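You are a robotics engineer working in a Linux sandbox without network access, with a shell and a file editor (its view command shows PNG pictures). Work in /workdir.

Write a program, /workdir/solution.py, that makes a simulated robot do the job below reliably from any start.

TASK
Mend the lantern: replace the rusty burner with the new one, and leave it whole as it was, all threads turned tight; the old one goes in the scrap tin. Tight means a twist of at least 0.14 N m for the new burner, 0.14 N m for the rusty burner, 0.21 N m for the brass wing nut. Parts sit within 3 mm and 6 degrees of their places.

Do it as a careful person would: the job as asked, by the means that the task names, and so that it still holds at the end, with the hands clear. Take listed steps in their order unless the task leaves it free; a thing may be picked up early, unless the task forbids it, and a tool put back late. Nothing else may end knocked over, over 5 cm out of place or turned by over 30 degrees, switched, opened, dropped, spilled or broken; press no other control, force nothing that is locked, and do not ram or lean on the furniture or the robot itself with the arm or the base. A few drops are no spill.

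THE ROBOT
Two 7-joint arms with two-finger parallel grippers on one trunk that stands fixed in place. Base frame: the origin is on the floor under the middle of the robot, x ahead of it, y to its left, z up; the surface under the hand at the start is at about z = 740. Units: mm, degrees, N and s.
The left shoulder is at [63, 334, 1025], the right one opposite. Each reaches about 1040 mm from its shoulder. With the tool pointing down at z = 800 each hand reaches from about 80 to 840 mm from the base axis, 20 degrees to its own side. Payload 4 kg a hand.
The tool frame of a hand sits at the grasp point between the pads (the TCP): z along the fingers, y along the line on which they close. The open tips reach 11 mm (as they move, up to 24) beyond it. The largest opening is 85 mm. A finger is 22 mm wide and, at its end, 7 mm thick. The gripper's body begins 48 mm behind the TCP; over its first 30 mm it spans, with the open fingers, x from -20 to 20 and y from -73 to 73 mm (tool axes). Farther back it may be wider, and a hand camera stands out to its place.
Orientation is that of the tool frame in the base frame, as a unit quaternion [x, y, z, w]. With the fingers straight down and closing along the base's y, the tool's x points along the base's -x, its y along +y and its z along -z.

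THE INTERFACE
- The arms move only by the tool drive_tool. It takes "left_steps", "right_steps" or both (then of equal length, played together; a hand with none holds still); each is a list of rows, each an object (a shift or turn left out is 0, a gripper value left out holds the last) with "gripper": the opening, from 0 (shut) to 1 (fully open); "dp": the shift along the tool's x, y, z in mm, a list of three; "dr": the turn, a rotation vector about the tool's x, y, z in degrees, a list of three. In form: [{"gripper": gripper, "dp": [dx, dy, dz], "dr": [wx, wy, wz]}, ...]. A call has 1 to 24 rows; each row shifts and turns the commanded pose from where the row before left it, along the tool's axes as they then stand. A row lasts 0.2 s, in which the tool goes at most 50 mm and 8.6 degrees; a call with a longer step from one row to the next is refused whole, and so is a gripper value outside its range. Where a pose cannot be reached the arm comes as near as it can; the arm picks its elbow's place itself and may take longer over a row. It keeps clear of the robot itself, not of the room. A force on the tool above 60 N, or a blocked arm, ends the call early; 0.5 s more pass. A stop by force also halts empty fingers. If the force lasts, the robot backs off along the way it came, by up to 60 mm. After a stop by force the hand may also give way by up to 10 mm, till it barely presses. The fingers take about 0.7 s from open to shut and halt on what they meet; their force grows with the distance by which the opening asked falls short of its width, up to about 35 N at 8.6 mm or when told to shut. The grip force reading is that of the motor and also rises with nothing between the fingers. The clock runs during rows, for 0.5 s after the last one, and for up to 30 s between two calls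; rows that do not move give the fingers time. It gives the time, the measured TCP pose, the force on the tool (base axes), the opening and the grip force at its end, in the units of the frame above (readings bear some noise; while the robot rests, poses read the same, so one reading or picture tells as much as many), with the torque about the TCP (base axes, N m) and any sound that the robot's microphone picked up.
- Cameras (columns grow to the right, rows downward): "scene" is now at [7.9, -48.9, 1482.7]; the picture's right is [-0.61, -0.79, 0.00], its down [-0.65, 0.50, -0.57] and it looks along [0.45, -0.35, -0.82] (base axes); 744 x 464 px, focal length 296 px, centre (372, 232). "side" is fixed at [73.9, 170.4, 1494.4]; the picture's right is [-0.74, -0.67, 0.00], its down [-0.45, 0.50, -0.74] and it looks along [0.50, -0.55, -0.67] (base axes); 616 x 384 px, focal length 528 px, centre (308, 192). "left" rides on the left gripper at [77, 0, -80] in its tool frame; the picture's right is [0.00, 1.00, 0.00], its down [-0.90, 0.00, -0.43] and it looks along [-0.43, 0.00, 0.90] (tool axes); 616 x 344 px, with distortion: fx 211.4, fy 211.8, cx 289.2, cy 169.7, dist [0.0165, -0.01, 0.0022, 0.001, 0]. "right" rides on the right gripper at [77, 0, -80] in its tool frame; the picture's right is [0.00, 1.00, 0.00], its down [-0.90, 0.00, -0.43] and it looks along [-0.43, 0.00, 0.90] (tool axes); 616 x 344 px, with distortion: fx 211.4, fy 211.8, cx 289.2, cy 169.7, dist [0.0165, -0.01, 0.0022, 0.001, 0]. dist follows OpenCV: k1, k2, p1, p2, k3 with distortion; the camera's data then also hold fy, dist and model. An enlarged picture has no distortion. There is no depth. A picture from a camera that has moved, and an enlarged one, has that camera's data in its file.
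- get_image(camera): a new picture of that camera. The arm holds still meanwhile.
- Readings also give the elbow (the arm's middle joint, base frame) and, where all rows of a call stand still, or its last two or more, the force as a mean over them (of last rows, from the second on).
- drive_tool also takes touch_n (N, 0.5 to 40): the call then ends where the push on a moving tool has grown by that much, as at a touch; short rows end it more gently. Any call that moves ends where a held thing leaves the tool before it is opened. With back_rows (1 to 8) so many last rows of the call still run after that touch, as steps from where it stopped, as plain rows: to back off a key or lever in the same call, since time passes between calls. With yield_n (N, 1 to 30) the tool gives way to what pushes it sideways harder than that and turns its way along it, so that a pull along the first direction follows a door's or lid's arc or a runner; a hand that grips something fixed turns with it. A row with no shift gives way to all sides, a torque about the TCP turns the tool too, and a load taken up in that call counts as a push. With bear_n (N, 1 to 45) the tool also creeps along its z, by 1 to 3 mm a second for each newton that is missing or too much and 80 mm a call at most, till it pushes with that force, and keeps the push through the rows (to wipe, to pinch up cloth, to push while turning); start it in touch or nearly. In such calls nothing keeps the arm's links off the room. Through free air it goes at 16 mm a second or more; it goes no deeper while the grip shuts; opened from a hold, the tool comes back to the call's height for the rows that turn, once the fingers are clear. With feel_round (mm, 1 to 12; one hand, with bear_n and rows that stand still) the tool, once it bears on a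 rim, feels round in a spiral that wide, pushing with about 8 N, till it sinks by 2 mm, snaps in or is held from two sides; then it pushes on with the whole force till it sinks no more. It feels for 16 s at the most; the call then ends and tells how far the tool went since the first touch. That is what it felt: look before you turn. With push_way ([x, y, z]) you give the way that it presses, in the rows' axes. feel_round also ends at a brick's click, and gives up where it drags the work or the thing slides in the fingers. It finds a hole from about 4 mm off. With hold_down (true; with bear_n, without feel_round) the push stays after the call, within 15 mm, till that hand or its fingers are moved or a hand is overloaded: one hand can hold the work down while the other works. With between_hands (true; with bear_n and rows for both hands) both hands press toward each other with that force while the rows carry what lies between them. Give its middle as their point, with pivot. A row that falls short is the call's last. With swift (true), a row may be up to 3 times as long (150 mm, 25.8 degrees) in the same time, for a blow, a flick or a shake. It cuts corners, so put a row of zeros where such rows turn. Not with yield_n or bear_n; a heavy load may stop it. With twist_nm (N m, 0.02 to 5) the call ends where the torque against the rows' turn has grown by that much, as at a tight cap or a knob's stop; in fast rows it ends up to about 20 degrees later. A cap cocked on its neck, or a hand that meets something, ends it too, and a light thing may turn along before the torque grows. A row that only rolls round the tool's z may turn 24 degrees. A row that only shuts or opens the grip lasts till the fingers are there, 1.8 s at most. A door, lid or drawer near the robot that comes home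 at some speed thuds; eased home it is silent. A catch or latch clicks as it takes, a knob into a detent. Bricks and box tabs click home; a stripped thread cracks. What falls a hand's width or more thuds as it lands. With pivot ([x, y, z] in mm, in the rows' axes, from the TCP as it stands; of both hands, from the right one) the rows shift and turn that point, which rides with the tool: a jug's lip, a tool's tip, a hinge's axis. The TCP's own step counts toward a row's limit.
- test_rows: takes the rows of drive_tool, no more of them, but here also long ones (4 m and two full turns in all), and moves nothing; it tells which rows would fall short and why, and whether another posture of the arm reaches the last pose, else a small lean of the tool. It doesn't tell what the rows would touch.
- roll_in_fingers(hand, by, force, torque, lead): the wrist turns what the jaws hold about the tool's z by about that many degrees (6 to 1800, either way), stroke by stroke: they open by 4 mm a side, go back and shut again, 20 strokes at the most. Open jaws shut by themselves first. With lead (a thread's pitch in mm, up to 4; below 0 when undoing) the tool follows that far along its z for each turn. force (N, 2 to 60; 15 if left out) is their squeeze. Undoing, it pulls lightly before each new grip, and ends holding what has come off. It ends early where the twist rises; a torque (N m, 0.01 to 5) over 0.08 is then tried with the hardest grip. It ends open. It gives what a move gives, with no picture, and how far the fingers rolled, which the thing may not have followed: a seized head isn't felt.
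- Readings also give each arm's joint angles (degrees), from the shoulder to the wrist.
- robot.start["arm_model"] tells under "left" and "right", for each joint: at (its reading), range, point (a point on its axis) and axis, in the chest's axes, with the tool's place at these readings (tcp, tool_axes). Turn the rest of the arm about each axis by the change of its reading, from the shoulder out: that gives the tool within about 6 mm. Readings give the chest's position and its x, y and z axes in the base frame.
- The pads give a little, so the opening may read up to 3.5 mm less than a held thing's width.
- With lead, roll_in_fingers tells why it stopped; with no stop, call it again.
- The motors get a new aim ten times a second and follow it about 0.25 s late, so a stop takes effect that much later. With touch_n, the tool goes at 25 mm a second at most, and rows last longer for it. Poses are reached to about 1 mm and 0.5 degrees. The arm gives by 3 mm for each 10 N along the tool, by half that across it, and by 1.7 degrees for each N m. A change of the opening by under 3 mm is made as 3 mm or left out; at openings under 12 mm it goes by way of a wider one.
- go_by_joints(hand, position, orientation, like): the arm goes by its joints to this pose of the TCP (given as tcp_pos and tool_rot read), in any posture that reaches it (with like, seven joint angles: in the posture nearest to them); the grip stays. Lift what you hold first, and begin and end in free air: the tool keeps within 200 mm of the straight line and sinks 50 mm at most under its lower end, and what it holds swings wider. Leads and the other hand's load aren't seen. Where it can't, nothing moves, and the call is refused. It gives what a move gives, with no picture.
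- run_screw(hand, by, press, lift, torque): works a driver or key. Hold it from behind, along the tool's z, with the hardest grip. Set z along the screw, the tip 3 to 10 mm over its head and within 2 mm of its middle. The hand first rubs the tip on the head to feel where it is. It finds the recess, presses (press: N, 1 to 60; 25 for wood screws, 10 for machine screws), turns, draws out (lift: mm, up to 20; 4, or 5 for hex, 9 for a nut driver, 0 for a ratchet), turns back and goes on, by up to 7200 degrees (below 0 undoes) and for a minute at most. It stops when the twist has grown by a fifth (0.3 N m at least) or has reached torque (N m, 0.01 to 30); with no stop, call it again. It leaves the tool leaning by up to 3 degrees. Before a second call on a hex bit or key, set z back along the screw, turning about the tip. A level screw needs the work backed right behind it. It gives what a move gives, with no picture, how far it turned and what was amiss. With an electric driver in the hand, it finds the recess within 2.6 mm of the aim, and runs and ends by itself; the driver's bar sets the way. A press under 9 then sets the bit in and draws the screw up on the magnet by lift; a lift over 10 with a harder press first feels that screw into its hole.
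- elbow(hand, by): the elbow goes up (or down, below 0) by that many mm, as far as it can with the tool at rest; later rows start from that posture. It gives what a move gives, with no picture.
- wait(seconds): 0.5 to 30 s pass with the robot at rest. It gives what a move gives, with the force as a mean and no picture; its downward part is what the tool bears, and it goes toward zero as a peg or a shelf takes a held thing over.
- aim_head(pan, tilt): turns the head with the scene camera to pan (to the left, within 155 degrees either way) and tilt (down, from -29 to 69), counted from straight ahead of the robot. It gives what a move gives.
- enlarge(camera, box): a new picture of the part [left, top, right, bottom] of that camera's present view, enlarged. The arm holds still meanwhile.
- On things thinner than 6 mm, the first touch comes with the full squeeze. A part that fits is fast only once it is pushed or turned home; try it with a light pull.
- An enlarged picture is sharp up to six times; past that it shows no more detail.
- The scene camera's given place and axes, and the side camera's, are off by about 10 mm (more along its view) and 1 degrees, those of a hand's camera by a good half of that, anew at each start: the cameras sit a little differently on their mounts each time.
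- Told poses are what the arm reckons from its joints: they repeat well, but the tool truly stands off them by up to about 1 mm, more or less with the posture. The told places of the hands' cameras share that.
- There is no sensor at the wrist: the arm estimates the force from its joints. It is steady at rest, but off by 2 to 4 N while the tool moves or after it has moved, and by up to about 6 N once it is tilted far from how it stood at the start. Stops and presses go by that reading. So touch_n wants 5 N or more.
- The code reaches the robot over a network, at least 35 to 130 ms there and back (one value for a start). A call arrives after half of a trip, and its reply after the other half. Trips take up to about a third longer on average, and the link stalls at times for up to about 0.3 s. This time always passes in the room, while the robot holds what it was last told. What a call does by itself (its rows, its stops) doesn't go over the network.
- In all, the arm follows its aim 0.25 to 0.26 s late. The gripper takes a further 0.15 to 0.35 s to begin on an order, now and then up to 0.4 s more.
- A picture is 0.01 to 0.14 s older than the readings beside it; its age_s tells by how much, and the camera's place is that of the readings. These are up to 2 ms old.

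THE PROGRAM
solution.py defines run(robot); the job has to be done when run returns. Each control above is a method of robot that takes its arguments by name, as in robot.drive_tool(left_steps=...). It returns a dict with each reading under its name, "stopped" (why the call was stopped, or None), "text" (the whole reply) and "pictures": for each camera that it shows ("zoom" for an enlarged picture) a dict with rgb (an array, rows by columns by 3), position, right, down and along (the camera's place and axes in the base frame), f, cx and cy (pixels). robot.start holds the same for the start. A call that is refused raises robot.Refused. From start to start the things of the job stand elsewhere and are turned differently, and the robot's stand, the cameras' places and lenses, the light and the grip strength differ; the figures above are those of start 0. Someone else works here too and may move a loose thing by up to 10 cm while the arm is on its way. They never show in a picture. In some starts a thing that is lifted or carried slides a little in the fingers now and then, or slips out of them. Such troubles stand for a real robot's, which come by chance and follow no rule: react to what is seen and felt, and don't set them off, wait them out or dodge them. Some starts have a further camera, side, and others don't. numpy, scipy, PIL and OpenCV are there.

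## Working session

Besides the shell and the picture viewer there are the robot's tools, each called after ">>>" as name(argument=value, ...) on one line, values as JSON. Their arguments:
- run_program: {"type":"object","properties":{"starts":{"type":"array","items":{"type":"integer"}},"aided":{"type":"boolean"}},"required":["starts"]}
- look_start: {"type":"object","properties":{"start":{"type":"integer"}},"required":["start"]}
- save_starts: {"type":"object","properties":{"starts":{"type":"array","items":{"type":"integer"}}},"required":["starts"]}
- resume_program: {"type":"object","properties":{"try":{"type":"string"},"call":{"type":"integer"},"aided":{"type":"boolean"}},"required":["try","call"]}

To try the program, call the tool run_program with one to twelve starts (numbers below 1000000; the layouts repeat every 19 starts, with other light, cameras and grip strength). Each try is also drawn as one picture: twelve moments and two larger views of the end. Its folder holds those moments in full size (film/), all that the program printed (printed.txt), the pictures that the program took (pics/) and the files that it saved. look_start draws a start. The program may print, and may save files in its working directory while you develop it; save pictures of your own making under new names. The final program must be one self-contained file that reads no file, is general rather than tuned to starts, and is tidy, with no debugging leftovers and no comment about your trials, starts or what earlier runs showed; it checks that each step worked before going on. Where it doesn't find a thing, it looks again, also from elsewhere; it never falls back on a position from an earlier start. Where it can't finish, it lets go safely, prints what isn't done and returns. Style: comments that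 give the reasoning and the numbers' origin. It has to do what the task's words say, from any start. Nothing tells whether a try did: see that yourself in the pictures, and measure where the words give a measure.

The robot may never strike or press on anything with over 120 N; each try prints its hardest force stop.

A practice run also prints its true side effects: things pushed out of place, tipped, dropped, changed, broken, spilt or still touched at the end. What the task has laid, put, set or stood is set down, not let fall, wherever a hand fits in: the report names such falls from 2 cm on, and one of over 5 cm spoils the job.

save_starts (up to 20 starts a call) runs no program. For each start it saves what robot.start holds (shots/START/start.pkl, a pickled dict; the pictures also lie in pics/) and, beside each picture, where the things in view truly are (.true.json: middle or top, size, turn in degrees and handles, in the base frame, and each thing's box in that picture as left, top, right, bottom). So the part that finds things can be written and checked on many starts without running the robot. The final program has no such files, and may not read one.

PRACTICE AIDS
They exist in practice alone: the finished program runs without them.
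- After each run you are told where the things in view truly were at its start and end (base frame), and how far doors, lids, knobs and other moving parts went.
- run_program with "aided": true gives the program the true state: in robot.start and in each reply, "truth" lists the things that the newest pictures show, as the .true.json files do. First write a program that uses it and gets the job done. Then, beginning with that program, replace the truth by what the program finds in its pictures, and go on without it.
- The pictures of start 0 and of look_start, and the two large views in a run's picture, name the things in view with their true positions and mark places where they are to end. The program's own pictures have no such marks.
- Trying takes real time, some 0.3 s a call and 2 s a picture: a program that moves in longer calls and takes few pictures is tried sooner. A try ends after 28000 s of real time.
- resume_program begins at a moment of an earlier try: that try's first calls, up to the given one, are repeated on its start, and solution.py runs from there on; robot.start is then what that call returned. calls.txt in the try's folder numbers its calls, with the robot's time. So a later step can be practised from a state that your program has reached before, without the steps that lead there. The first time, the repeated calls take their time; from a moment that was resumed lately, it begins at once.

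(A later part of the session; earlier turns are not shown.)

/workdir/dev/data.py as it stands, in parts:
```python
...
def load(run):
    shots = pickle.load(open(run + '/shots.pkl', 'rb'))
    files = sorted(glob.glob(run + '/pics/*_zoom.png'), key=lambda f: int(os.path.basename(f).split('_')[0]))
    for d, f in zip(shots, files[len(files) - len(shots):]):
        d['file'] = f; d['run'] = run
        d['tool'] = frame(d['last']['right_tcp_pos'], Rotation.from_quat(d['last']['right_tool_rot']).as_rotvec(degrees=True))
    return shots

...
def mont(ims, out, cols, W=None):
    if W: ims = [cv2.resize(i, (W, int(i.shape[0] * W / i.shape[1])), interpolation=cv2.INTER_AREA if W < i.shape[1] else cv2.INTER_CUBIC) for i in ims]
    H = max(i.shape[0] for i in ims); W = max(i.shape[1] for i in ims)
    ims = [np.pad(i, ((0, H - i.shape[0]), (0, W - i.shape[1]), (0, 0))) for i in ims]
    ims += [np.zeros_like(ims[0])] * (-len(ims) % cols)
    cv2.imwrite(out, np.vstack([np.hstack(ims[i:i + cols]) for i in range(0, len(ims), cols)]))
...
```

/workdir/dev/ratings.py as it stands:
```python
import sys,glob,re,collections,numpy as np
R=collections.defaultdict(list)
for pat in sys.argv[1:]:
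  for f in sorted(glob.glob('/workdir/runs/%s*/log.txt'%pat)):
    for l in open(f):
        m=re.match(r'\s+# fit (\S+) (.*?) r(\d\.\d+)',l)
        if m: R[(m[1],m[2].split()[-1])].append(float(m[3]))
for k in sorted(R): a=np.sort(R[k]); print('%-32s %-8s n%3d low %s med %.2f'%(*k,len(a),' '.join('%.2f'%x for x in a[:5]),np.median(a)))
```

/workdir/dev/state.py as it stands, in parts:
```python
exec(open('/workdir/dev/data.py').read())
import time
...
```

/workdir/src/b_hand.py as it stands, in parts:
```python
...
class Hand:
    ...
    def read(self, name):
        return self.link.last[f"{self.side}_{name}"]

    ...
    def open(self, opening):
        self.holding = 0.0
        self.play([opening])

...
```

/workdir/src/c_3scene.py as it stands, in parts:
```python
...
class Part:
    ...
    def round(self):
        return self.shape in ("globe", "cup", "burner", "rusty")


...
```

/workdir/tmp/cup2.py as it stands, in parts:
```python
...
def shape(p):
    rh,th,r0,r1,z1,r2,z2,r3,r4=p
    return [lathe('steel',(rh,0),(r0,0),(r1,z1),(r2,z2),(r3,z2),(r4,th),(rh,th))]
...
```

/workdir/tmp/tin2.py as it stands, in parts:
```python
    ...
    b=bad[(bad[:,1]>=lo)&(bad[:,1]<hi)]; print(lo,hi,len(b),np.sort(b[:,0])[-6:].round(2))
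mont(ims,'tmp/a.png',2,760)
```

```bash
cd /workdir && python dev/ratings.py 070 | grep -v -E "candidates|calibrate|cup_rises|at_rest" | cut -c1-72; python dev/mk.py final && awk 'length>120' solution.py | wc -l && diff final_v1.py solution.py; cp solution.py final_v2.py
```

```text
confirm/on_bench                 cup      n 28 low 0.08 0.46 0.46 0.47 0
confirm/on_bench                 globe    n 25 low 0.14 0.37 0.39 0.40 0
confirm/on_bench                 hood     n 24 low 0.65 0.65 0.65 0.65 0
confirm/on_bench                 lantern  n 49 low 0.56 0.56 0.56 0.57 0
confirm/on_bench                 new      n 42 low 0.04 0.07 0.08 0.09 0
confirm/on_bench                 nut      n 48 low 0.59 0.60 0.60 0.60 0
confirm/on_bench                 rusty    n 13 low 0.44 0.45 0.45 0.46 0
measure_lantern/on_bench         lantern  n287 low 0.50 0.50 0.50 0.50 0
put_on/in_hand                   cup      n 12 low 0.52 0.53 0.53 0.53 0
put_on/in_hand                   globe    n 12 low 0.45 0.45 0.45 0.46 0
put_on/in_hand                   hood     n 12 low 0.54 0.55 0.56 0.56 0
put_on/in_hand                   new      n 12 low 0.54 0.54 0.54 0.55 0
put_on/in_hand                   nut      n 24 low 0.55 0.56 0.57 0.57 0
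put_on/seat                      lantern  n 96 low 0.40 0.41 0.41 0.41 0
refit/on_lantern                 cup      n 12 low 0.42 0.42 0.43 0.48 0
refit/on_lantern                 globe    n 12 low 0.40 0.42 0.43 0.43 0
refit/on_lantern                 hood     n 12 low 0.54 0.56 0.56 0.58 0
refit/on_lantern                 new      n 12 low 0.53 0.54 0.54 0.54 0
refit/on_lantern                 nut      n 24 low 0.56 0.56 0.57 0.57 0
scrap/tin_below                  tin      n 12 low 0.34 0.37 0.37 0.38 0
set_down/in_hand                 cup      n 13 low 0.46 0.47 0.47 0.49 0
set_down/in_hand                 globe    n 12 low 0.41 0.42 0.43 0.43 0
set_down/in_hand                 hood     n 12 low 0.58 0.61 0.61 0.62 0
set_down/in_hand                 new      n 12 low 0.50 0.55 0.55 0.56 0
set_down/in_hand                 nut      n 24 low 0.52 0.53 0.54 0.55 0
set_down/in_hand                 rusty    n 12 low 0.41 0.42 0.43 0.44 0
take_off/on_lantern              cup      n 12 low 0.46 0.46 0.49 0.50 0
take_off/on_lantern              globe    n 12 low 0.41 0.43 0.44 0.44 0
take_off/on_lantern              hood     n 12 low 0.52 0.56 0.56 0.57 0
take_off/on_lantern              nut      n 24 low 0.58 0.61 0.62 0.62 0
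take_off/on_lantern              rusty    n 12 low 0.46 0.48 0.48 0.49 0
0
773c773
< LEAST = {"globe": 0.29, "cup": 0.31, "lantern": 0.42}
---
> LEAST = {"globe": 0.29, "cup": 0.31, "lantern": 0.4}
963a964,975
>     def tin_below(self):
>         """Measures the tin from just over it. Tells whether it is in sight.
> 
>         Red on red, its inner edges hardly show, and two walls alone would rate as well as all four: colour has to
>         tell where it is, and the outline only refines that.
>         """
>         rough = next(self.candidates([self.look()], "tin"), None)
>         if rough is not None:
>             fine = self.fit("tin", SHAPES["tin"], [rough], (3, 3, 0, 0, 0, 3), least=0.25)
>             self.scene.at["tin"] = rough if fine is None else fine
>         return rough is not None
> 
1782,1784c1794,1797
<         """Sets the load down in the middle of the tin, after a look at the tin from just over its rim."""
<         for _ in range(3):
<             goal = self.heading_for(shifted(self.at["tin"], dz=TIN_FLOOR))
---
>         """Sets the load down in the middle of the tin, once a look from just over its rim shows it under the hand."""
>         for _ in range(4):
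>             before = self.at["tin"]
>             goal = self.heading_for(shifted(before, dz=TIN_FLOOR))
1786,1787c1799,1803
<             if self.eye.on_bench("tin"):
<                 goal[:2, 3] = self.at["tin"][:2, 3]
---
>             if not self.eye.tin_below():
>                 break
>             tin = self.at["tin"]
>             if apart(tin, before) < 12 and abs(wrap(heading_of(tin) - heading_of(before), 180)) < 12:
>                 goal[:2, 3] = tin[:2, 3]
1790d1805
<             self.at["tin"] = next(self.eye.candidates([self.eye.look()], "tin"), self.at["tin"])
```

>>> run_program(starts=[31007,42118,53229,64330,75441,86552,97663,108774,219885,320996,431107,542218])

```text
start 31007: the program ran to its end; ended at 1080 s after 506 calls; force stops 0; side effects: none; picture: runs/071_start31007/film.png
truly, at the start (base frame, mm): lantern tank middle [650.0, -243.0, 820.0], turned -102.0 degrees; globe cup middle [650.0, -243.0, 805.0], turned -102.0 degrees; glass globe middle [650.0, -243.0, 842.0], turned -102.0 degrees; lantern hood middle [650.0, -243.0, 913.0], turned -102.0 degrees; new burner middle [652.0, -47.0, 759.0], turned 108.0 degrees; brass wing nut middle [663.0, -184.0, 896.0], turned -102.0 degrees; brass wing nut middle [638.0, -301.0, 896.0], turned -102.0 degrees; rusty burner middle [650.0, -243.0, 802.0], turned -102.0 degrees; scrap tin top [625.0, -450.0, 744.0], turned -90.0 degrees; fork bracket middle [560.0, 292.0, 802.0], turned -90.0 degrees; scrap tin middle [625.0, -450.0, 757.0], turned -90.0 degrees; fork bracket middle [635.0, 292.0, 802.0], turned -90.0 degrees
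truly, at the end (base frame, mm): lantern tank middle [650.0, -242.0, 820.0], turned -101.0 degrees; globe cup middle [649.0, -243.0, 805.0], turned -102.0 degrees; glass globe middle [649.0, -243.0, 842.0], turned -101.0 degrees; lantern hood middle [650.0, -243.0, 913.0], turned -102.0 degrees; new burner middle [650.0, -242.0, 802.0], turned -106.0 degrees; brass wing nut middle [661.0, -184.0, 896.0], turned -13.0 degrees; brass wing nut middle [638.0, -301.0, 896.0], turned 8.0 degrees; rusty burner middle [625.0, -449.0, 763.0], turned 170.0 degrees; scrap tin top [625.0, -450.0, 744.0], turned -90.0 degrees; fork bracket middle [560.0, 292.0, 802.0], turned -90.0 degrees; scrap tin middle [625.0, -450.0, 757.0], turned -90.0 degrees; lantern leaflet middle [927.0, -402.0, 873.0], turned -88.0 degrees; fork bracket middle [635.0, 292.0, 802.0], turned -90.0 degrees
The lantern is whole again with the new burner in it, and the rusty one is in the scrap tin.

start 42118: the program ran to its end; ended at 1281 s after 646 calls; force stops 0; side effects: none; picture: runs/071_start42118/film.png
truly, at the start (base frame, mm): lantern tank middle [612.0, -139.0, 820.0], turned -47.0 degrees; globe cup middle [612.0, -139.0, 805.0], turned -47.0 degrees; glass globe middle [612.0, -139.0, 842.0], turned -47.0 degrees; lantern hood middle [612.0, -139.0, 913.0], turned -47.0 degrees; new burner middle [497.0, 24.0, 759.0], turned -131.0 degrees; brass wing nut middle [570.0, -95.0, 896.0], turned -47.0 degrees; brass wing nut middle [653.0, -183.0, 896.0], turned -47.0 degrees; rusty burner middle [612.0, -139.0, 802.0], turned -47.0 degrees; scrap tin top [575.0, -400.0, 744.0], turned -90.0 degrees; scrap tin middle [575.0, -400.0, 757.0], turned -90.0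 degrees; lantern leaflet middle [791.0, -476.0, 873.0], turned -92.0 degrees
truly, at the end (base frame, mm): lantern tank middle [614.0, -140.0, 820.0], turned -46.0 degrees; globe cup middle [614.0, -140.0, 805.0], turned -40.0 degrees; glass globe middle [614.0, -140.0, 842.0], turned -46.0 degrees; lantern hood middle [613.0, -140.0, 913.0], turned -46.0 degrees; new burner middle [614.0, -140.0, 802.0], turned 56.0 degrees; brass wing nut middle [572.0, -97.0, 896.0], turned 57.0 degrees; brass wing nut middle [655.0, -183.0, 896.0], turned 64.0 degrees; rusty burner middle [576.0, -400.0, 763.0], turned 168.0 degrees; scrap tin top [575.0, -400.0, 744.0], turned -90.0 degrees; fork bracket middle [510.0, 342.0, 802.0], turned -90.0 degrees; fork bracket middle [585.0, 342.0, 802.0], turned -90.0 degrees; scrap tin middle [575.0, -400.0, 757.0], turned -90.0 degrees; lantern leaflet middle [791.0, -476.0, 873.0], turned -92.0 degrees
The lantern is whole again with the new burner in it, and the rusty one is in the scrap tin.

start 53229: the program ran to its end; ended at 1051 s after 508 calls; force stops 0; side effects: none; picture: runs/071_start53229/film.png
truly, at the start (base frame, mm): lantern tank middle [723.0, -153.0, 820.0], turned -12.0 degrees; globe cup middle [723.0, -153.0, 805.0], turned -12.0 degrees; glass globe middle [723.0, -153.0, 842.0], turned -12.0 degrees; lantern hood middle [723.0, -153.0, 913.0], turned -12.0 degrees; new burner middle [681.0, 55.0, 759.0], turned 151.0 degrees; brass wing nut middle [665.0, -141.0, 896.0], turned -12.0 degrees; brass wing nut middle [782.0, -165.0, 896.0], turned -12.0 degrees; rusty burner middle [723.0, -153.0, 802.0], turned -12.0 degrees; scrap tin top [675.0, -400.0, 744.0], turned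 -90.0 degrees
truly, at the end (base frame, mm): lantern tank middle [723.0, -153.0, 820.0], turned -11.0 degrees; globe cup middle [724.0, -152.0, 805.0], turned -11.0 degrees; glass globe middle [724.0, -152.0, 842.0], turned -11.0 degrees; lantern hood middle [724.0, -153.0, 913.0], turned -11.0 degrees; new burner middle [723.0, -153.0, 802.0], turned 27.0 degrees; brass wing nut middle [665.0, -141.0, 896.0], turned 84.0 degrees; brass wing nut middle [782.0, -164.0, 896.0], turned 96.0 degrees; rusty burner middle [676.0, -399.0, 763.0], turned 169.0 degrees; scrap tin top [675.0, -400.0, 744.0], turned -90.0 degrees; scrap tin middle [675.0, -400.0, 757.0], turned -90.0 degrees; fork bracket middle [610.0, 342.0, 802.0], turned -90.0 degrees; fork bracket middle [685.0, 343.0, 802.0], turned -90.0 degrees
The lantern is whole again with the new burner in it, and the rusty one is in the scrap tin.

start 64330: the program ran to its end; ended at 1046 s after 523 calls; force stops 0; side effects: none; picture: runs/071_start64330/film.png
truly, at the start (base frame, mm): lantern tank middle [546.0, -243.0, 820.0], turned -14.0 degrees; globe cup middle [546.0, -243.0, 805.0], turned -14.0 degrees; glass globe middle [546.0, -243.0, 842.0], turned -14.0 degrees; lantern hood middle [546.0, -243.0, 913.0], turned -14.0 degrees; new burner middle [585.0, -15.0, 759.0], turned 102.0 degrees; brass wing nut middle [488.0, -227.0, 896.0], turned -14.0 degrees; brass wing nut middle [604.0, -258.0, 896.0], turned -14.0 degrees; rusty burner middle [546.0, -243.0, 802.0], turned -14.0 degrees; scrap tin top [625.0, -500.0, 744.0], turned -90.0 degrees
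truly, at the end (base frame, mm): lantern tank middle [546.0, -242.0, 820.0], turned -15.0 degrees; globe cup middle [546.0, -241.0, 805.0], turned -14.0 degrees; glass globe middle [546.0, -241.0, 842.0], turned -14.0 degrees; lantern hood middle [546.0, -243.0, 913.0], turned -15.0 degrees; new burner middle [546.0, -242.0, 802.0], turned -56.0 degrees; brass wing nut middle [488.0, -227.0, 896.0], turned 82.0 degrees; brass wing nut middle [604.0, -257.0, 896.0], turned 96.0 degrees; rusty burner middle [625.0, -500.0, 763.0], turned 169.0 degrees; scrap tin top [625.0, -500.0, 744.0], turned -90.0 degrees; fork bracket middle [560.0, 242.0, 802.0], turned -90.0 degrees; fork bracket middle [635.0, 242.0, 802.0], turned -90.0 degrees; scrap tin middle [625.0, -500.0, 757.0], turned -90.0 degrees; lantern leaflet middle [869.0, -502.0, 873.0], turned -89.0 degrees
The lantern is whole again with the new burner in it, and the rusty one is in the scrap tin.

start 75441: the program ran to its end; ended at 1099 s after 511 calls; force stops 0; side effects: none; picture: runs/071_start75441/film.png
truly, at the start (base frame, mm): lantern tank middle [478.0, -89.0, 820.0], turned -84.0 degrees; globe cup middle [478.0, -89.0, 805.0], turned -84.0 degrees; glass globe middle [478.0, -89.0, 842.0], turned -84.0 degrees; lantern hood middle [478.0, -89.0, 913.0], turned -84.0 degrees; new burner middle [511.0, 48.0, 759.0], turned -74.0 degrees; brass wing nut middle [472.0, -30.0, 896.0], turned -84.0 degrees; brass wing nut middle [485.0, -149.0, 896.0], turned -84.0 degrees; rusty burner middle [478.0, -89.0, 802.0], turned -84.0 degrees; scrap tin top [662.0, -250.0, 744.0], turned 30.0 degrees
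truly, at the end (base frame, mm): lantern tank middle [478.0, -89.0, 820.0], turned -83.0 degrees; globe cup middle [478.0, -89.0, 805.0], turned -82.0 degrees; glass globe middle [478.0, -89.0, 842.0], turned -82.0 degrees; lantern hood middle [478.0, -89.0, 913.0], turned -83.0 degrees; new burner middle [478.0, -89.0, 802.0], turned 98.0 degrees; brass wing nut middle [470.0, -29.0, 896.0], turned 23.0 degrees; brass wing nut middle [485.0, -148.0, 896.0], turned 12.0 degrees; rusty burner middle [662.0, -251.0, 763.0], turned 107.0 degrees; scrap tin top [662.0, -250.0, 744.0], turned 30.0 degrees; fork bracket middle [510.0, 342.0, 802.0], turned -90.0 degrees; fork bracket middle [585.0, 342.0, 802.0], turned -90.0 degrees; scrap tin middle [662.0, -250.0, 757.0], turned 30.0 degrees
The lantern is whole again with the new burner in it, and the rusty one is in the scrap tin.

start 86552: the program ran to its end; ended at 1080 s after 514 calls; force stops 0; side effects: none; picture: runs/071_start86552/film.png
truly, at the start (base frame, mm): lantern tank middle [553.0, -148.0, 820.0], turned -123.0 degrees; globe cup middle [553.0, -148.0, 805.0], turned -123.0 degrees; glass globe middle [553.0, -148.0, 842.0], turned -123.0 degrees; lantern hood middle [553.0, -148.0, 913.0], turned -123.0 degrees; new burner middle [550.0, 121.0, 759.0], turned 106.0 degrees; brass wing nut middle [586.0, -98.0, 896.0], turned -123.0 degrees; brass wing nut middle [520.0, -198.0, 896.0], turned -123.0 degrees; rusty burner middle [553.0, -148.0, 802.0], turned -123.0 degrees; scrap tin top [575.0, -400.0, 744.0], turned -90.0 degrees; scrap tin middle [575.0, -400.0, 757.0], turned -90.0 degrees
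truly, at the end (base frame, mm): lantern tank middle [553.0, -148.0, 820.0], turned -123.0 degrees; globe cup middle [553.0, -147.0, 805.0], turned -123.0 degrees; glass globe middle [553.0, -147.0, 842.0], turned -123.0 degrees; lantern hood middle [553.0, -148.0, 913.0], turned -123.0 degrees; new burner middle [553.0, -148.0, 802.0], turned 35.0 degrees; brass wing nut middle [586.0, -98.0, 896.0], turned -13.0 degrees; brass wing nut middle [521.0, -198.0, 896.0], turned -24.0 degrees; rusty burner middle [575.0, -399.0, 763.0], turned -12.0 degrees; scrap tin top [575.0, -400.0, 744.0], turned -90.0 degrees; fork bracket middle [510.0, 342.0, 802.0], turned -90.0 degrees; lantern leaflet middle [788.0, -332.0, 873.0], turned -88.0 degrees; fork bracket middle [585.0, 342.0, 802.0], turned -90.0 degrees; scrap tin middle [575.0, -400.0, 757.0], turned -90.0 degrees
The lantern is whole again with the new burner in it, and the rusty one is in the scrap tin.

start 97663: the program ran to its end; ended at 1073 s after 513 calls; force stops 0; side effects: none; picture: runs/071_start97663/film.png
truly, at the start (base frame, mm): lantern tank middle [695.0, -172.0, 820.0], turned -50.0 degrees; globe cup middle [695.0, -172.0, 805.0], turned -50.0 degrees; glass globe middle [695.0, -172.0, 842.0], turned -50.0 degrees; lantern hood middle [695.0, -172.0, 913.0], turned -50.0 degrees; new burner middle [656.0, -19.0, 759.0], turned -176.0 degrees; brass wing nut middle [657.0, -126.0, 896.0], turned -50.0 degrees; brass wing nut middle [734.0, -218.0, 896.0], turned -50.0 degrees; rusty burner middle [695.0, -172.0, 802.0], turned -50.0 degrees; scrap tin top [625.0, -400.0, 744.0], turned -90.0 degrees; scrap tin middle [625.0, -400.0, 757.0], turned -90.0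 degrees; fork bracket middle [560.0, 342.0, 802.0], turned -90.0 degrees; fork bracket middle [635.0, 342.0, 802.0], turned -90.0 degrees
truly, at the end (base frame, mm): lantern tank middle [695.0, -170.0, 820.0], turned -50.0 degrees; globe cup middle [695.0, -170.0, 805.0], turned -49.0 degrees; glass globe middle [695.0, -169.0, 842.0], turned -49.0 degrees; lantern hood middle [695.0, -171.0, 913.0], turned -50.0 degrees; new burner middle [695.0, -170.0, 802.0], turned 21.0 degrees; brass wing nut middle [656.0, -124.0, 896.0], turned 65.0 degrees; brass wing nut middle [734.0, -216.0, 896.0], turned 44.0 degrees; rusty burner middle [625.0, -400.0, 763.0], turned 168.0 degrees; scrap tin top [625.0, -400.0, 744.0], turned -90.0 degrees; fork bracket middle [560.0, 342.0, 802.0], turned -90.0 degrees; scrap tin middle [625.0, -400.0, 757.0], turned -90.0 degrees; fork bracket middle [635.0, 342.0, 802.0], turned -90.0 degrees; lantern leaflet middle [936.0, -423.0, 873.0], turned -91.0 degrees
The lantern is whole again with the new burner in it, and the rusty one is in the scrap tin.

start 108774: the program ran to its end; ended at 1085 s after 516 calls; force stops 0; side effects: none; picture: runs/071_start108774/film.png
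truly, at the start (base frame, mm): lantern tank middle [650.0, -243.0, 820.0], turned -102.0 degrees; globe cup middle [650.0, -243.0, 805.0], turned -102.0 degrees; glass globe middle [650.0, -243.0, 842.0], turned -102.0 degrees; lantern hood middle [650.0, -243.0, 913.0], turned -102.0 degrees; new burner middle [652.0, -47.0, 759.0], turned 108.0 degrees; brass wing nut middle [663.0, -184.0, 896.0], turned -102.0 degrees; brass wing nut middle [638.0, -301.0, 896.0], turned -102.0 degrees; rusty burner middle [650.0, -243.0, 802.0], turned -102.0 degrees; scrap tin top [625.0, -450.0, 744.0], turned -90.0 degrees; scrap tin middle [625.0, -450.0, 757.0], turned -90.0 degrees
truly, at the end (base frame, mm): lantern tank middle [650.0, -242.0, 820.0], turned -102.0 degrees; globe cup middle [650.0, -243.0, 805.0], turned -102.0 degrees; glass globe middle [650.0, -242.0, 842.0], turned -102.0 degrees; lantern hood middle [650.0, -242.0, 913.0], turned -102.0 degrees; new burner middle [650.0, -242.0, 802.0], turned -106.0 degrees; brass wing nut middle [662.0, -183.0, 896.0], turned 14.0 degrees; brass wing nut middle [637.0, -301.0, 896.0], turned -6.0 degrees; rusty burner middle [625.0, -450.0, 763.0], turned 168.0 degrees; scrap tin top [625.0, -450.0, 744.0], turned -90.0 degrees; fork bracket middle [560.0, 292.0, 802.0], turned -90.0 degrees; scrap tin middle [625.0, -450.0, 757.0], turned -90.0 degrees; lantern leaflet middle [927.0, -402.0, 873.0], turned -88.0 degrees; fork bracket middle [635.0, 292.0, 802.0], turned -90.0 degrees
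The lantern is whole again with the new burner in it, and the rusty one is in the scrap tin.

start 219885: the program ran to its end; ended at 1070 s after 515 calls; force stops 0; side effects: none; picture: runs/071_start219885/film.png
truly, at the start (base frame, mm): lantern tank middle [671.0, -79.0, 820.0], turned -93.0 degrees; globe cup middle [671.0, -79.0, 805.0], turned -93.0 degrees; glass globe middle [671.0, -79.0, 842.0], turned -93.0 degrees; lantern hood middle [671.0, -79.0, 913.0], turned -93.0 degrees; new burner middle [427.0, -110.0, 759.0], turned -85.0 degrees; brass wing nut middle [673.0, -19.0, 896.0], turned -93.0 degrees; brass wing nut middle [668.0, -139.0, 896.0], turned -93.0 degrees; rusty burner middle [671.0, -79.0, 802.0], turned -93.0 degrees; scrap tin top [575.0, -400.0, 744.0], turned -90.0 degrees; fork bracket middle [510.0, 342.0, 802.0], turned -90.0 degrees; fork bracket middle [585.0, 342.0, 802.0], turned -90.0 degrees
truly, at the end (base frame, mm): lantern tank middle [670.0, -79.0, 820.0], turned -93.0 degrees; globe cup middle [670.0, -79.0, 805.0], turned -92.0 degrees; glass globe middle [670.0, -79.0, 842.0], turned -92.0 degrees; lantern hood middle [670.0, -79.0, 913.0], turned -93.0 degrees; new burner middle [670.0, -79.0, 802.0], turned 55.0 degrees; brass wing nut middle [673.0, -19.0, 896.0], turned -9.0 degrees; brass wing nut middle [667.0, -139.0, 896.0], turned 18.0 degrees; rusty burner middle [575.0, -400.0, 763.0], turned 168.0 degrees; scrap tin top [575.0, -400.0, 744.0], turned -90.0 degrees; fork bracket middle [510.0, 342.0, 802.0], turned -90.0 degrees; fork bracket middle [585.0, 342.0, 802.0], turned -90.0 degrees; scrap tin middle [575.0, -400.0, 757.0], turned -90.0 degrees
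The lantern is whole again with the new burner in it, and the rusty one is in the scrap tin.

start 320996: the program ran to its end; ended at 1037 s after 495 calls; force stops 0; side effects: none; picture: runs/071_start320996/film.png
truly, at the start (base frame, mm): lantern tank middle [723.0, -153.0, 820.0], turned -12.0 degrees; globe cup middle [723.0, -153.0, 805.0], turned -12.0 degrees; glass globe middle [723.0, -153.0, 842.0], turned -12.0 degrees; lantern hood middle [723.0, -153.0, 913.0], turned -12.0 degrees; new burner middle [681.0, 55.0, 759.0], turned 151.0 degrees; brass wing nut middle [665.0, -141.0, 896.0], turned -12.0 degrees; brass wing nut middle [782.0, -165.0, 896.0], turned -12.0 degrees; rusty burner middle [723.0, -153.0, 802.0], turned -12.0 degrees; scrap tin top [675.0, -400.0, 744.0], turned -90.0 degrees
truly, at the end (base frame, mm): lantern tank middle [724.0, -153.0, 820.0], turned -11.0 degrees; globe cup middle [724.0, -153.0, 805.0], turned -11.0 degrees; glass globe middle [724.0, -153.0, 842.0], turned -11.0 degrees; lantern hood middle [724.0, -153.0, 913.0], turned -12.0 degrees; new burner middle [724.0, -153.0, 802.0], turned 27.0 degrees; brass wing nut middle [665.0, -141.0, 896.0], turned 102.0 degrees; brass wing nut middle [783.0, -165.0, 896.0], turned 97.0 degrees; rusty burner middle [675.0, -400.0, 763.0], turned 168.0 degrees; scrap tin top [675.0, -400.0, 744.0], turned -90.0 degrees; scrap tin middle [675.0, -400.0, 757.0], turned -90.0 degrees; fork bracket middle [610.0, 342.0, 802.0], turned -90.0 degrees; fork bracket middle [685.0, 343.0, 802.0], turned -90.0 degrees
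The lantern is whole again with the new burner in it, and the rusty one is in the scrap tin.

start 431107: the program ran to its end; ended at 1056 s after 518 calls; force stops 0; side effects: none; picture: runs/071_start431107/film.png
truly, at the start (base frame, mm): lantern tank middle [643.0, -142.0, 820.0], turned -117.0 degrees; globe cup middle [643.0, -142.0, 805.0], turned -117.0 degrees; glass globe middle [643.0, -142.0, 842.0], turned -117.0 degrees; lantern hood middle [643.0, -142.0, 913.0], turned -117.0 degrees; new burner middle [457.0, -117.0, 759.0], turned -104.0 degrees; brass wing nut middle [671.0, -89.0, 896.0], turned -117.0 degrees; brass wing nut middle [616.0, -196.0, 896.0], turned -117.0 degrees; rusty burner middle [643.0, -142.0, 802.0], turned -117.0 degrees; scrap tin top [575.0, -400.0, 744.0], turned -90.0 degrees; scrap tin middle [575.0, -400.0, 757.0], turned -90.0 degrees
truly, at the end (base frame, mm): lantern tank middle [643.0, -142.0, 820.0], turned -117.0 degrees; globe cup middle [644.0, -142.0, 805.0], turned -116.0 degrees; glass globe middle [644.0, -142.0, 842.0], turned -117.0 degrees; lantern hood middle [643.0, -142.0, 913.0], turned -117.0 degrees; new burner middle [643.0, -142.0, 802.0], turned -168.0 degrees; brass wing nut middle [670.0, -88.0, 896.0], turned -13.0 degrees; brass wing nut middle [616.0, -196.0, 896.0], turned 11.0 degrees; rusty burner middle [576.0, -400.0, 763.0], turned -13.0 degrees; scrap tin top [575.0, -400.0, 744.0], turned -90.0 degrees; fork bracket middle [510.0, 342.0, 802.0], turned -90.0 degrees; fork bracket middle [585.0, 342.0, 802.0], turned -90.0 degrees; scrap tin middle [575.0, -400.0, 757.0], turned -90.0 degrees; lantern leaflet middle [862.0, -432.0, 873.0],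 turned -89.0 degrees
The lantern is whole again with the new burner in it, and the rusty one is in the scrap tin.

start 542218: the program ran to its end; ended at 1083 s after 527 calls; force stops 0; side effects: none; picture: runs/071_start542218/film.png
truly, at the start (base frame, mm): lantern tank middle [546.0, -243.0, 820.0], turned -14.0 degrees; globe cup middle [546.0, -243.0, 805.0], turned -14.0 degrees; glass globe middle [546.0, -243.0, 842.0], turned -14.0 degrees; lantern hood middle [546.0, -243.0, 913.0], turned -14.0 degrees; new burner middle [585.0, -15.0, 759.0], turned 102.0 degrees; brass wing nut middle [488.0, -227.0, 896.0], turned -14.0 degrees; brass wing nut middle [604.0, -258.0, 896.0], turned -14.0 degrees; rusty burner middle [546.0, -243.0, 802.0], turned -14.0 degrees; scrap tin top [625.0, -500.0, 744.0], turned -90.0 degrees; scrap tin middle [625.0, -500.0, 757.0], turned -90.0 degrees
truly, at the end (base frame, mm): lantern tank middle [546.0, -241.0, 820.0], turned -14.0 degrees; globe cup middle [546.0, -241.0, 805.0], turned -15.0 degrees; glass globe middle [546.0, -241.0, 842.0], turned -14.0 degrees; lantern hood middle [547.0, -242.0, 913.0], turned -15.0 degrees; new burner middle [546.0, -241.0, 802.0], turned -56.0 degrees; brass wing nut middle [488.0, -226.0, 896.0], turned 96.0 degrees; brass wing nut middle [605.0, -256.0, 896.0], turned 95.0 degrees; rusty burner middle [626.0, -500.0, 763.0], turned 167.0 degrees; scrap tin top [625.0, -500.0, 744.0], turned -90.0 degrees; fork bracket middle [560.0, 242.0, 802.0], turned -90.0 degrees; fork bracket middle [635.0, 242.0, 802.0], turned -90.0 degrees; scrap tin middle [625.0, -500.0, 757.0], turned -90.0 degrees; lantern leaflet middle [869.0, -502.0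, 873.0], turned -89.0 degrees
The lantern is whole again with the new burner in it, and the rusty one is in the scrap tin.
```

View /workdir/runs/071_start42118/film.png

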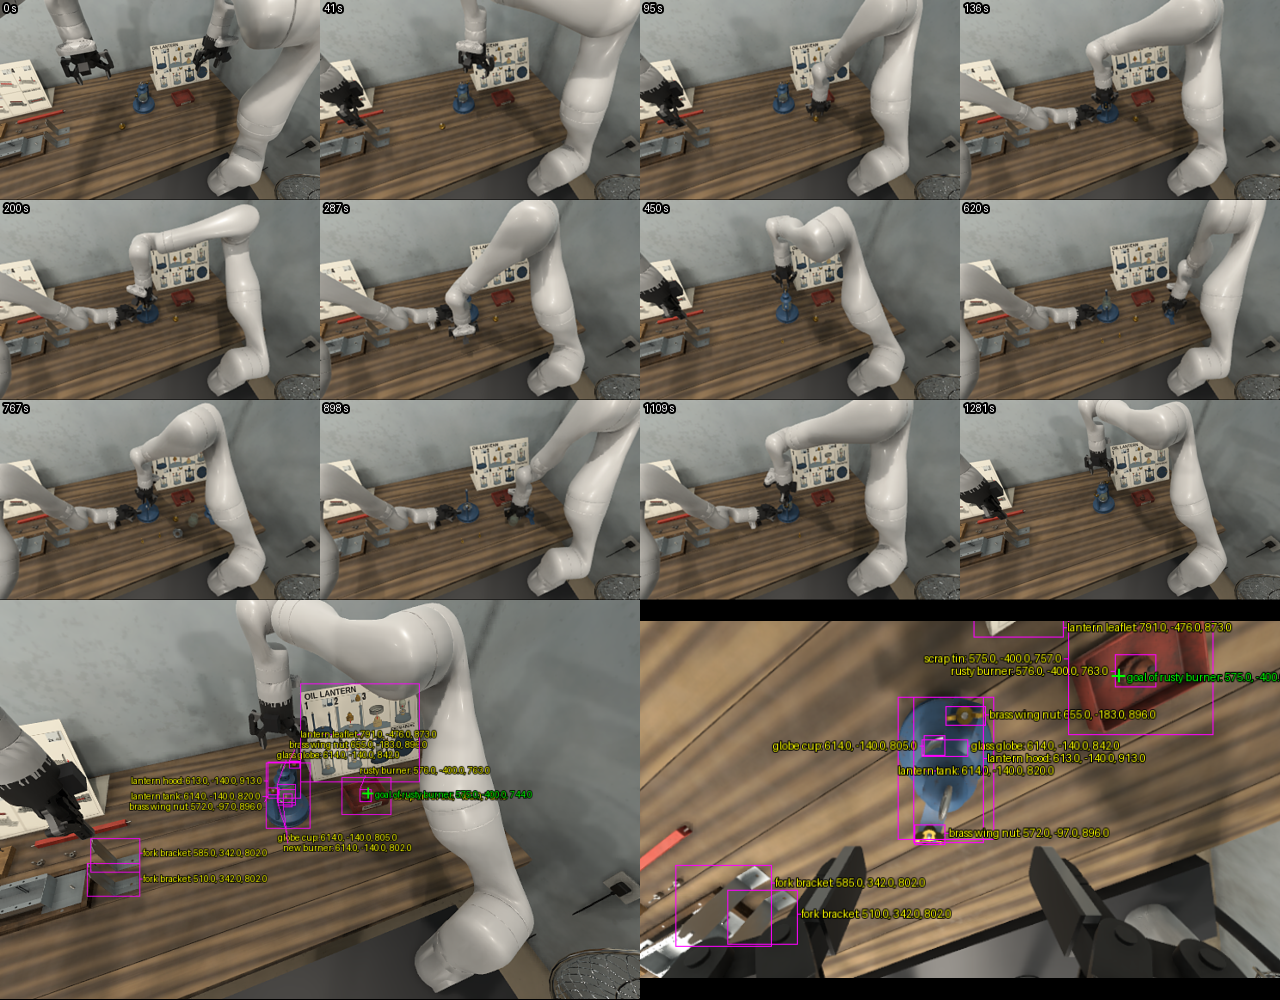

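```bash
cd /workdir; cat tmp/tq.py; python - <<'EOF'
import difflib
L=lambda r:[l.split() for l in open('/workdir/runs/%s/calls.txt'%r) if l[0].isdigit()]
for a,b in (('067_start1211','071_start42118'),('067_start1208','071_start75441')):
    A,B=L(a),L(b); print(b,len(A),len(B))
    for op in difflib.SequenceMatcher(None,[x[3] for x in A],[x[3] for x in B],autojunk=False).get_opcodes():
        if op[0]!='equal' and (op[4]-op[3])-(op[2]-op[1])>3: print(' ',op,B[op[3]][:2])
EOF
head -3 runs/071_start42118/calls.txt; ls runs/071_start42118/pics | grep -c png
```

```text
import glob,re,sys
import numpy as np
out={}
for d in sorted(glob.glob('runs/'+sys.argv[1])):
    L=[l for l in open(d+'/log.txt') if re.match(r'\d+ t',l)]
    res=[]
    for i,l in enumerate(L):
        if 'screw_home/open' in l and 'stroke_back' not in L[i+1]:
            a,b=(float(re.search(r'Tz(\S+)',x).group(1)) for x in (L[i-1],l))
            res.append(round(abs(a-b),2))
    out[d]=res
    print(d,res)
a=np.array([r for r in out.values() if len(r)==3]); print(a.min(0),a.max(0))
071_start42118 499 646
  ('insert', 41, 41, 32, 41) ['33', '48.7']
  ('insert', 44, 44, 45, 54) ['46', '69.1']
  ('insert', 118, 118, 128, 234) ['129', '260.3']
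  ('insert', 125, 125, 241, 250) ['242', '449.6']
  ('insert', 313, 313, 437, 441) ['438', '851.1']
  ('insert', 388, 388, 517, 536) ['518', '958.7']
071_start75441 493 511
  ('insert', 47, 47, 47, 61) ['48', '77.0']
  ('insert', 232, 232, 236, 246) ['237', '501.2']
  ('insert', 282, 282, 297, 301) ['298', '609.0']
1 13.5 s go_by_joints
2 17.0 s go_by_joints
3 17.8 s drive_tool
104
```

```bash
cd /workdir && python - <<'EOF'
exec(open('/workdir/dev/data.py').read())
def pics(r):
    calls=[l.split() for l in open('runs/%s/calls.txt'%r) if l[0].isdigit() and 'enlarge' in l]
    files=sorted(glob.glob('runs/%s/pics/*_zoom.png'%r),key=lambda f:int(os.path.basename(f).split('_')[0]))
    return list(zip(calls,files))
ims=[]
for r,a,b in (('071_start42118',118,250),('071_start75441',38,66)):
    P=[(c,f) for c,f in pics(r) if a<=int(c[0])<=b]
    print(r,[c[0] for c,f in P])
    for c,f in P[:30]:
        im=cv2.imread(f); s=min(300/im.shape[1],190/im.shape[0]); im=cv2.resize(im,None,fx=s,fy=s,interpolation=cv2.INTER_AREA)
        cv2.putText(im,'%s #%s %ss'%(r[9:],c[0],c[1]),(3,13),0,0.42,(0,255,255),1); ims.append(im)
mont(ims,'tmp/a.png',6)
EOF
python tmp/tq.py '070_*'
```

```text
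071_start42118 ['132', '155', '165', '174', '176', '178', '187', '189', '198', '218', '220', '228', '235', '240', '243', '247']
071_start75441 ['40', '45', '48', '57', '59', '66']
runs/070_start5013 [0.58, 0.51, 0.32]
runs/070_start5014 [0.42, 0.29, 0.44]
runs/070_start5015 [0.37, 0.68, 0.41]
runs/070_start5016 [0.42, 0.29, 0.46]
runs/070_start5017 [0.3, 0.54, 0.48]
runs/070_start5018 [0.29, 0.6, 0.48]
runs/070_start5019 [0.41, 0.56, 0.34]
runs/070_start5020 [0.43, 0.42, 0.31]
runs/070_start5021 [0.36, 0.44, 0.58]
runs/070_start5022 [0.27, 0.41, 0.6]
runs/070_start5023 [0.38, 0.52, 0.65]
runs/070_start5024 [0.38, 0.6, 0.41]
[0.27 0.29 0.31] [0.58 0.68 0.65]
```

View /workdir/tmp/a.png

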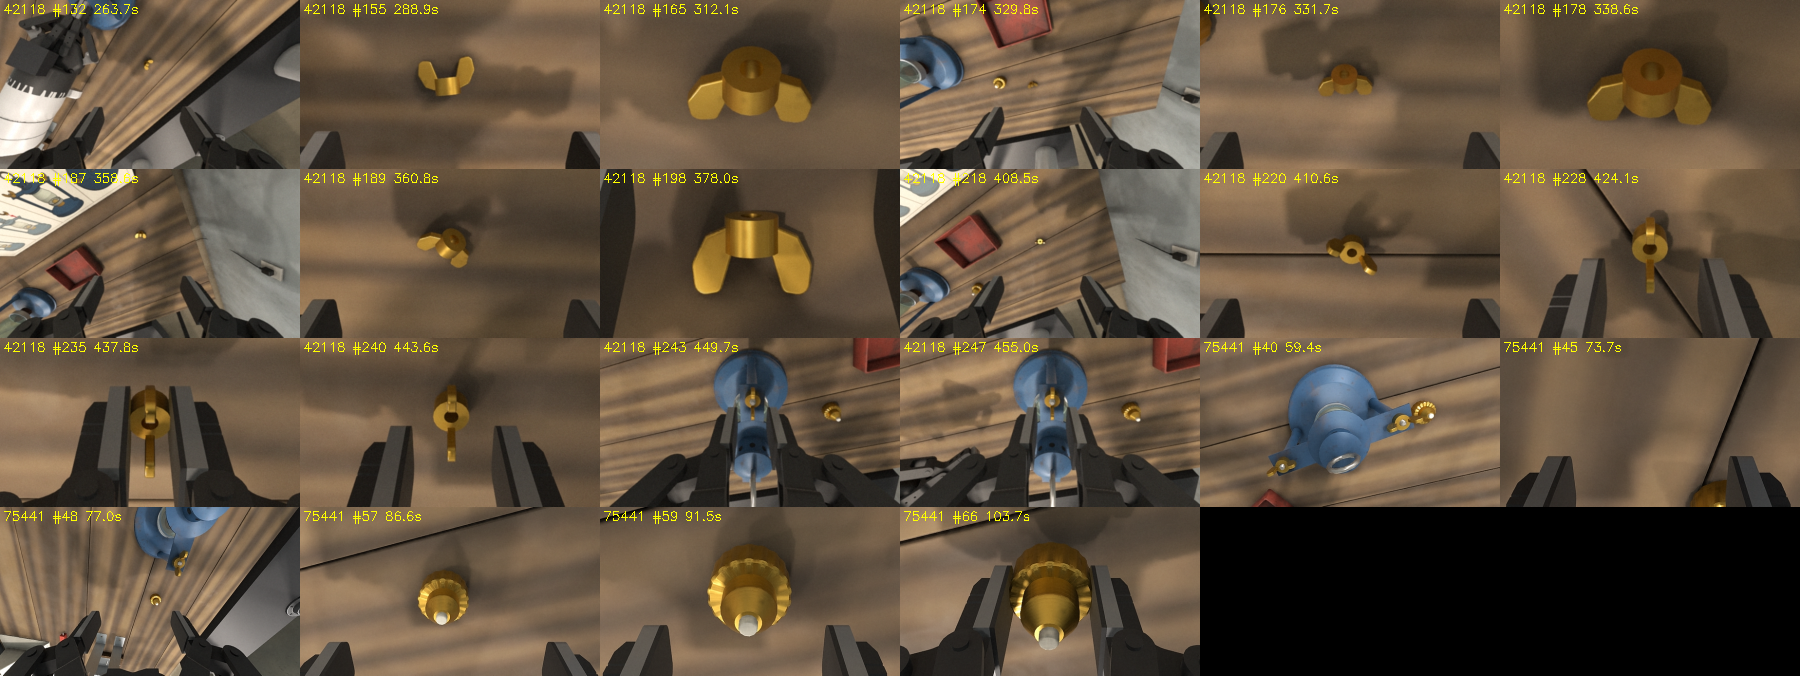

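```bash
cd /workdir && python - <<'EOF'
import glob,json,os
for r in sorted(glob.glob('runs/071_*')):
    calls=[l.split() for l in open(r+'/calls.txt') if l[0].isdigit()]
    en=[c for c in calls if c[3]=='enlarge']
    js=sorted(glob.glob(r+'/pics/*_zoom.json'),key=lambda f:int(os.path.basename(f).split('_')[0]))
    D=[json.load(open(f)) for f in js]
    key=lambda d:(round(d['f']),round(d['cx']),round(d['cy']))
    print(r[9:],len(calls),len(en),'wide:',[c[0] for c,d in zip(en,D) if key(d)==key(D[0])][4:])
    if '75441' in r:
        n=[int(c[0]) for c in en]; print('  gaps',[(a,b) for a,b in zip(n,n[1:]) if b-a>18])
EOF
```

```text
start108774 516 89 wide: ['274', '444']
start219885 515 86 wide: ['271']
start31007 506 84 wide: ['273']
start320996 495 86 wide: ['263']
start42118 646 100 wide: ['132', '174', '187', '218', '387']
start431107 518 86 wide: ['280']
start53229 508 86 wide: ['271']
start542218 527 87 wide: ['263', '383']
start64330 523 86 wide: ['283']
start75441 511 89 wide: ['48', '275']
  gaps [(97, 133), (142, 178), (247, 275), (297, 325), (410, 441), (456, 487)]
start86552 514 86 wide: ['277']
start97663 513 89 wide: ['58', '279']
```

```bash
cd /workdir && python - <<'EOF'
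exec(open('/workdir/dev/data.py').read())
def pics(r):
    calls=[l.split() for l in open('runs/%s/calls.txt'%r) if l[0].isdigit() and 'enlarge' in l]
    files=sorted(glob.glob('runs/%s/pics/*_zoom.png'%r),key=lambda f:int(os.path.basename(f).split('_')[0]))
    return list(zip(calls,files))
ims=[]
for r,n in (('071_start108774',444),('071_start542218',383),('071_start97663',58)):
    P=pics(r); i=[int(c[0]) for c,f in P].index(n)
    print(r,[c[0] for c,f in P[i-3:i+3]])
    for c,f in P[i-3:i+3]:
        im=cv2.imread(f); s=min(300/im.shape[1],190/im.shape[0]); im=cv2.resize(im,None,fx=s,fy=s,interpolation=cv2.INTER_AREA)
        cv2.putText(im,'%s #%s %ss'%(r[9:],c[0],c[1]),(3,13),0,0.42,(0,255,255),1); ims.append(im)
mont(ims,'tmp/a.png',6)
EOF
sed -n 318,326p runs/071_start75441/calls.txt
cat > solution.py <<'EOF'
def run(robot):
    def show(tag, r):
        b = [t for t in r.get("truth", []) if t["name"] in ("new burner", "lantern tank") and "centre" in t]
        print(tag, "Tz", r["right_wrist_torque"][2], "w", r["right_width"], [(t["name"][:3], t["yaw"], t["centre"][2]) for t in b])
    show("open", robot.drive_tool(right_steps=[{}]))
    show("shut", robot.drive_tool(right_steps=[{"gripper": 0}]))
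    for i in range(5):
        show("in %d" % (5 * i + 5), robot.drive_tool(right_steps=[{"dr": [0, 0, 5]}, {}, {}]))
    show("open", robot.drive_tool(right_steps=[{"gripper": 0.5}]))
EOF
```

```text
071_start108774 ['435', '438', '441', '444', '446', '453']
071_start542218 ['374', '377', '380', '383', '385', '387']
071_start97663 ['38', '40', '55', '58', '60', '62']
318 669.0 s drive_tool
319 671.7 s drive_tool
320 673.0 s drive_tool
321 674.2 s drive_tool
322 675.4 s drive_tool
323 676.4 s drive_tool
324 677.8 s drive_tool
325 677.9 s enlarge
326 678.4 s enlarge
```

View /workdir/tmp/a.png

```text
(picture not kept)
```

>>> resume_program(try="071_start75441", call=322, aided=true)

```text
start 75441: the program ran to its end; ended at 686 s after 8 calls; force stops 0; side effects: lantern tank is still touched; picture: runs/072_start75441/film.png
truly, at the start (base frame, mm): lantern tank middle [478.0, -89.0, 820.0], turned -84.0 degrees; globe cup middle [478.0, -89.0, 805.0], turned -84.0 degrees; glass globe middle [478.0, -89.0, 842.0], turned -84.0 degrees; lantern hood middle [478.0, -89.0, 913.0], turned -84.0 degrees; new burner middle [511.0, 48.0, 759.0], turned -74.0 degrees; brass wing nut middle [472.0, -30.0, 896.0], turned -84.0 degrees; brass wing nut middle [485.0, -149.0, 896.0], turned -84.0 degrees; rusty burner middle [478.0, -89.0, 802.0], turned -84.0 degrees; scrap tin top [662.0, -250.0, 744.0], turned 30.0 degrees
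truly, at the end (base frame, mm): lantern tank middle [528.0, -122.0, 820.0], turned -24.0 degrees; globe cup middle [360.0, -239.0, 746.0], turned 3.0 degrees; glass globe middle [370.0, -349.0, 781.0], turned 17.0 degrees; lantern hood middle [401.0, -479.0, 777.0], turned -15.0 degrees; new burner middle [528.0, -122.0, 802.0], turned 157.0 degrees; brass wing nut middle [360.0, -39.0, 750.0], turned -60.0 degrees; brass wing nut middle [360.0, -139.0, 750.0], turned -15.0 degrees; rusty burner middle [662.0, -251.0, 763.0], turned 107.0 degrees; scrap tin top [662.0, -250.0, 744.0], turned 30.0 degrees; scrap tin middle [662.0, -250.0, 757.0], turned 30.0 degrees; lantern leaflet middle [874.0, -308.0, 873.0], turned -92.0 degrees; fork bracket middle [510.0, 342.0, 802.0], turned -90.0 degrees; fork bracket middle [585.0, 342.0, 802.0], turned -90.0 degrees
open Tz 0.21 w 42.8 [('lan', -14.0, 820.0), ('new', 167.0, 802.0)]
shut Tz 0.18 w 33.8 [('lan', -14.0, 820.0), ('new', 167.0, 802.0)]
in 5 Tz 0.44 w 33.8 [('lan', -14.0, 820.0), ('new', 167.0, 802.0)]
in 10 Tz 0.47 w 33.8 [('lan', -14.0, 820.0), ('new', 167.0, 802.0)]
in 15 Tz 0.34 w 33.8 [('lan', -15.0, 820.0), ('new', 166.0, 802.0)]
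in 20 Tz 0.51 w 33.5 [('lan', -19.0, 820.0), ('new', 162.0, 802.0)]
in 25 Tz 0.78 w 33.5 [('lan', -24.0, 820.0), ('new', 157.0, 802.0)]
open Tz 0.24 w 42.5 [('lan', -24.0, 820.0), ('new', 157.0, 802.0)]
```

```bash
cd /workdir && cp final_v2.py solution.py && cmp solution.py runs/071_start75441/solution.py && echo "solution.py is the tested final build"
```

```text
solution.py is the tested final build
```

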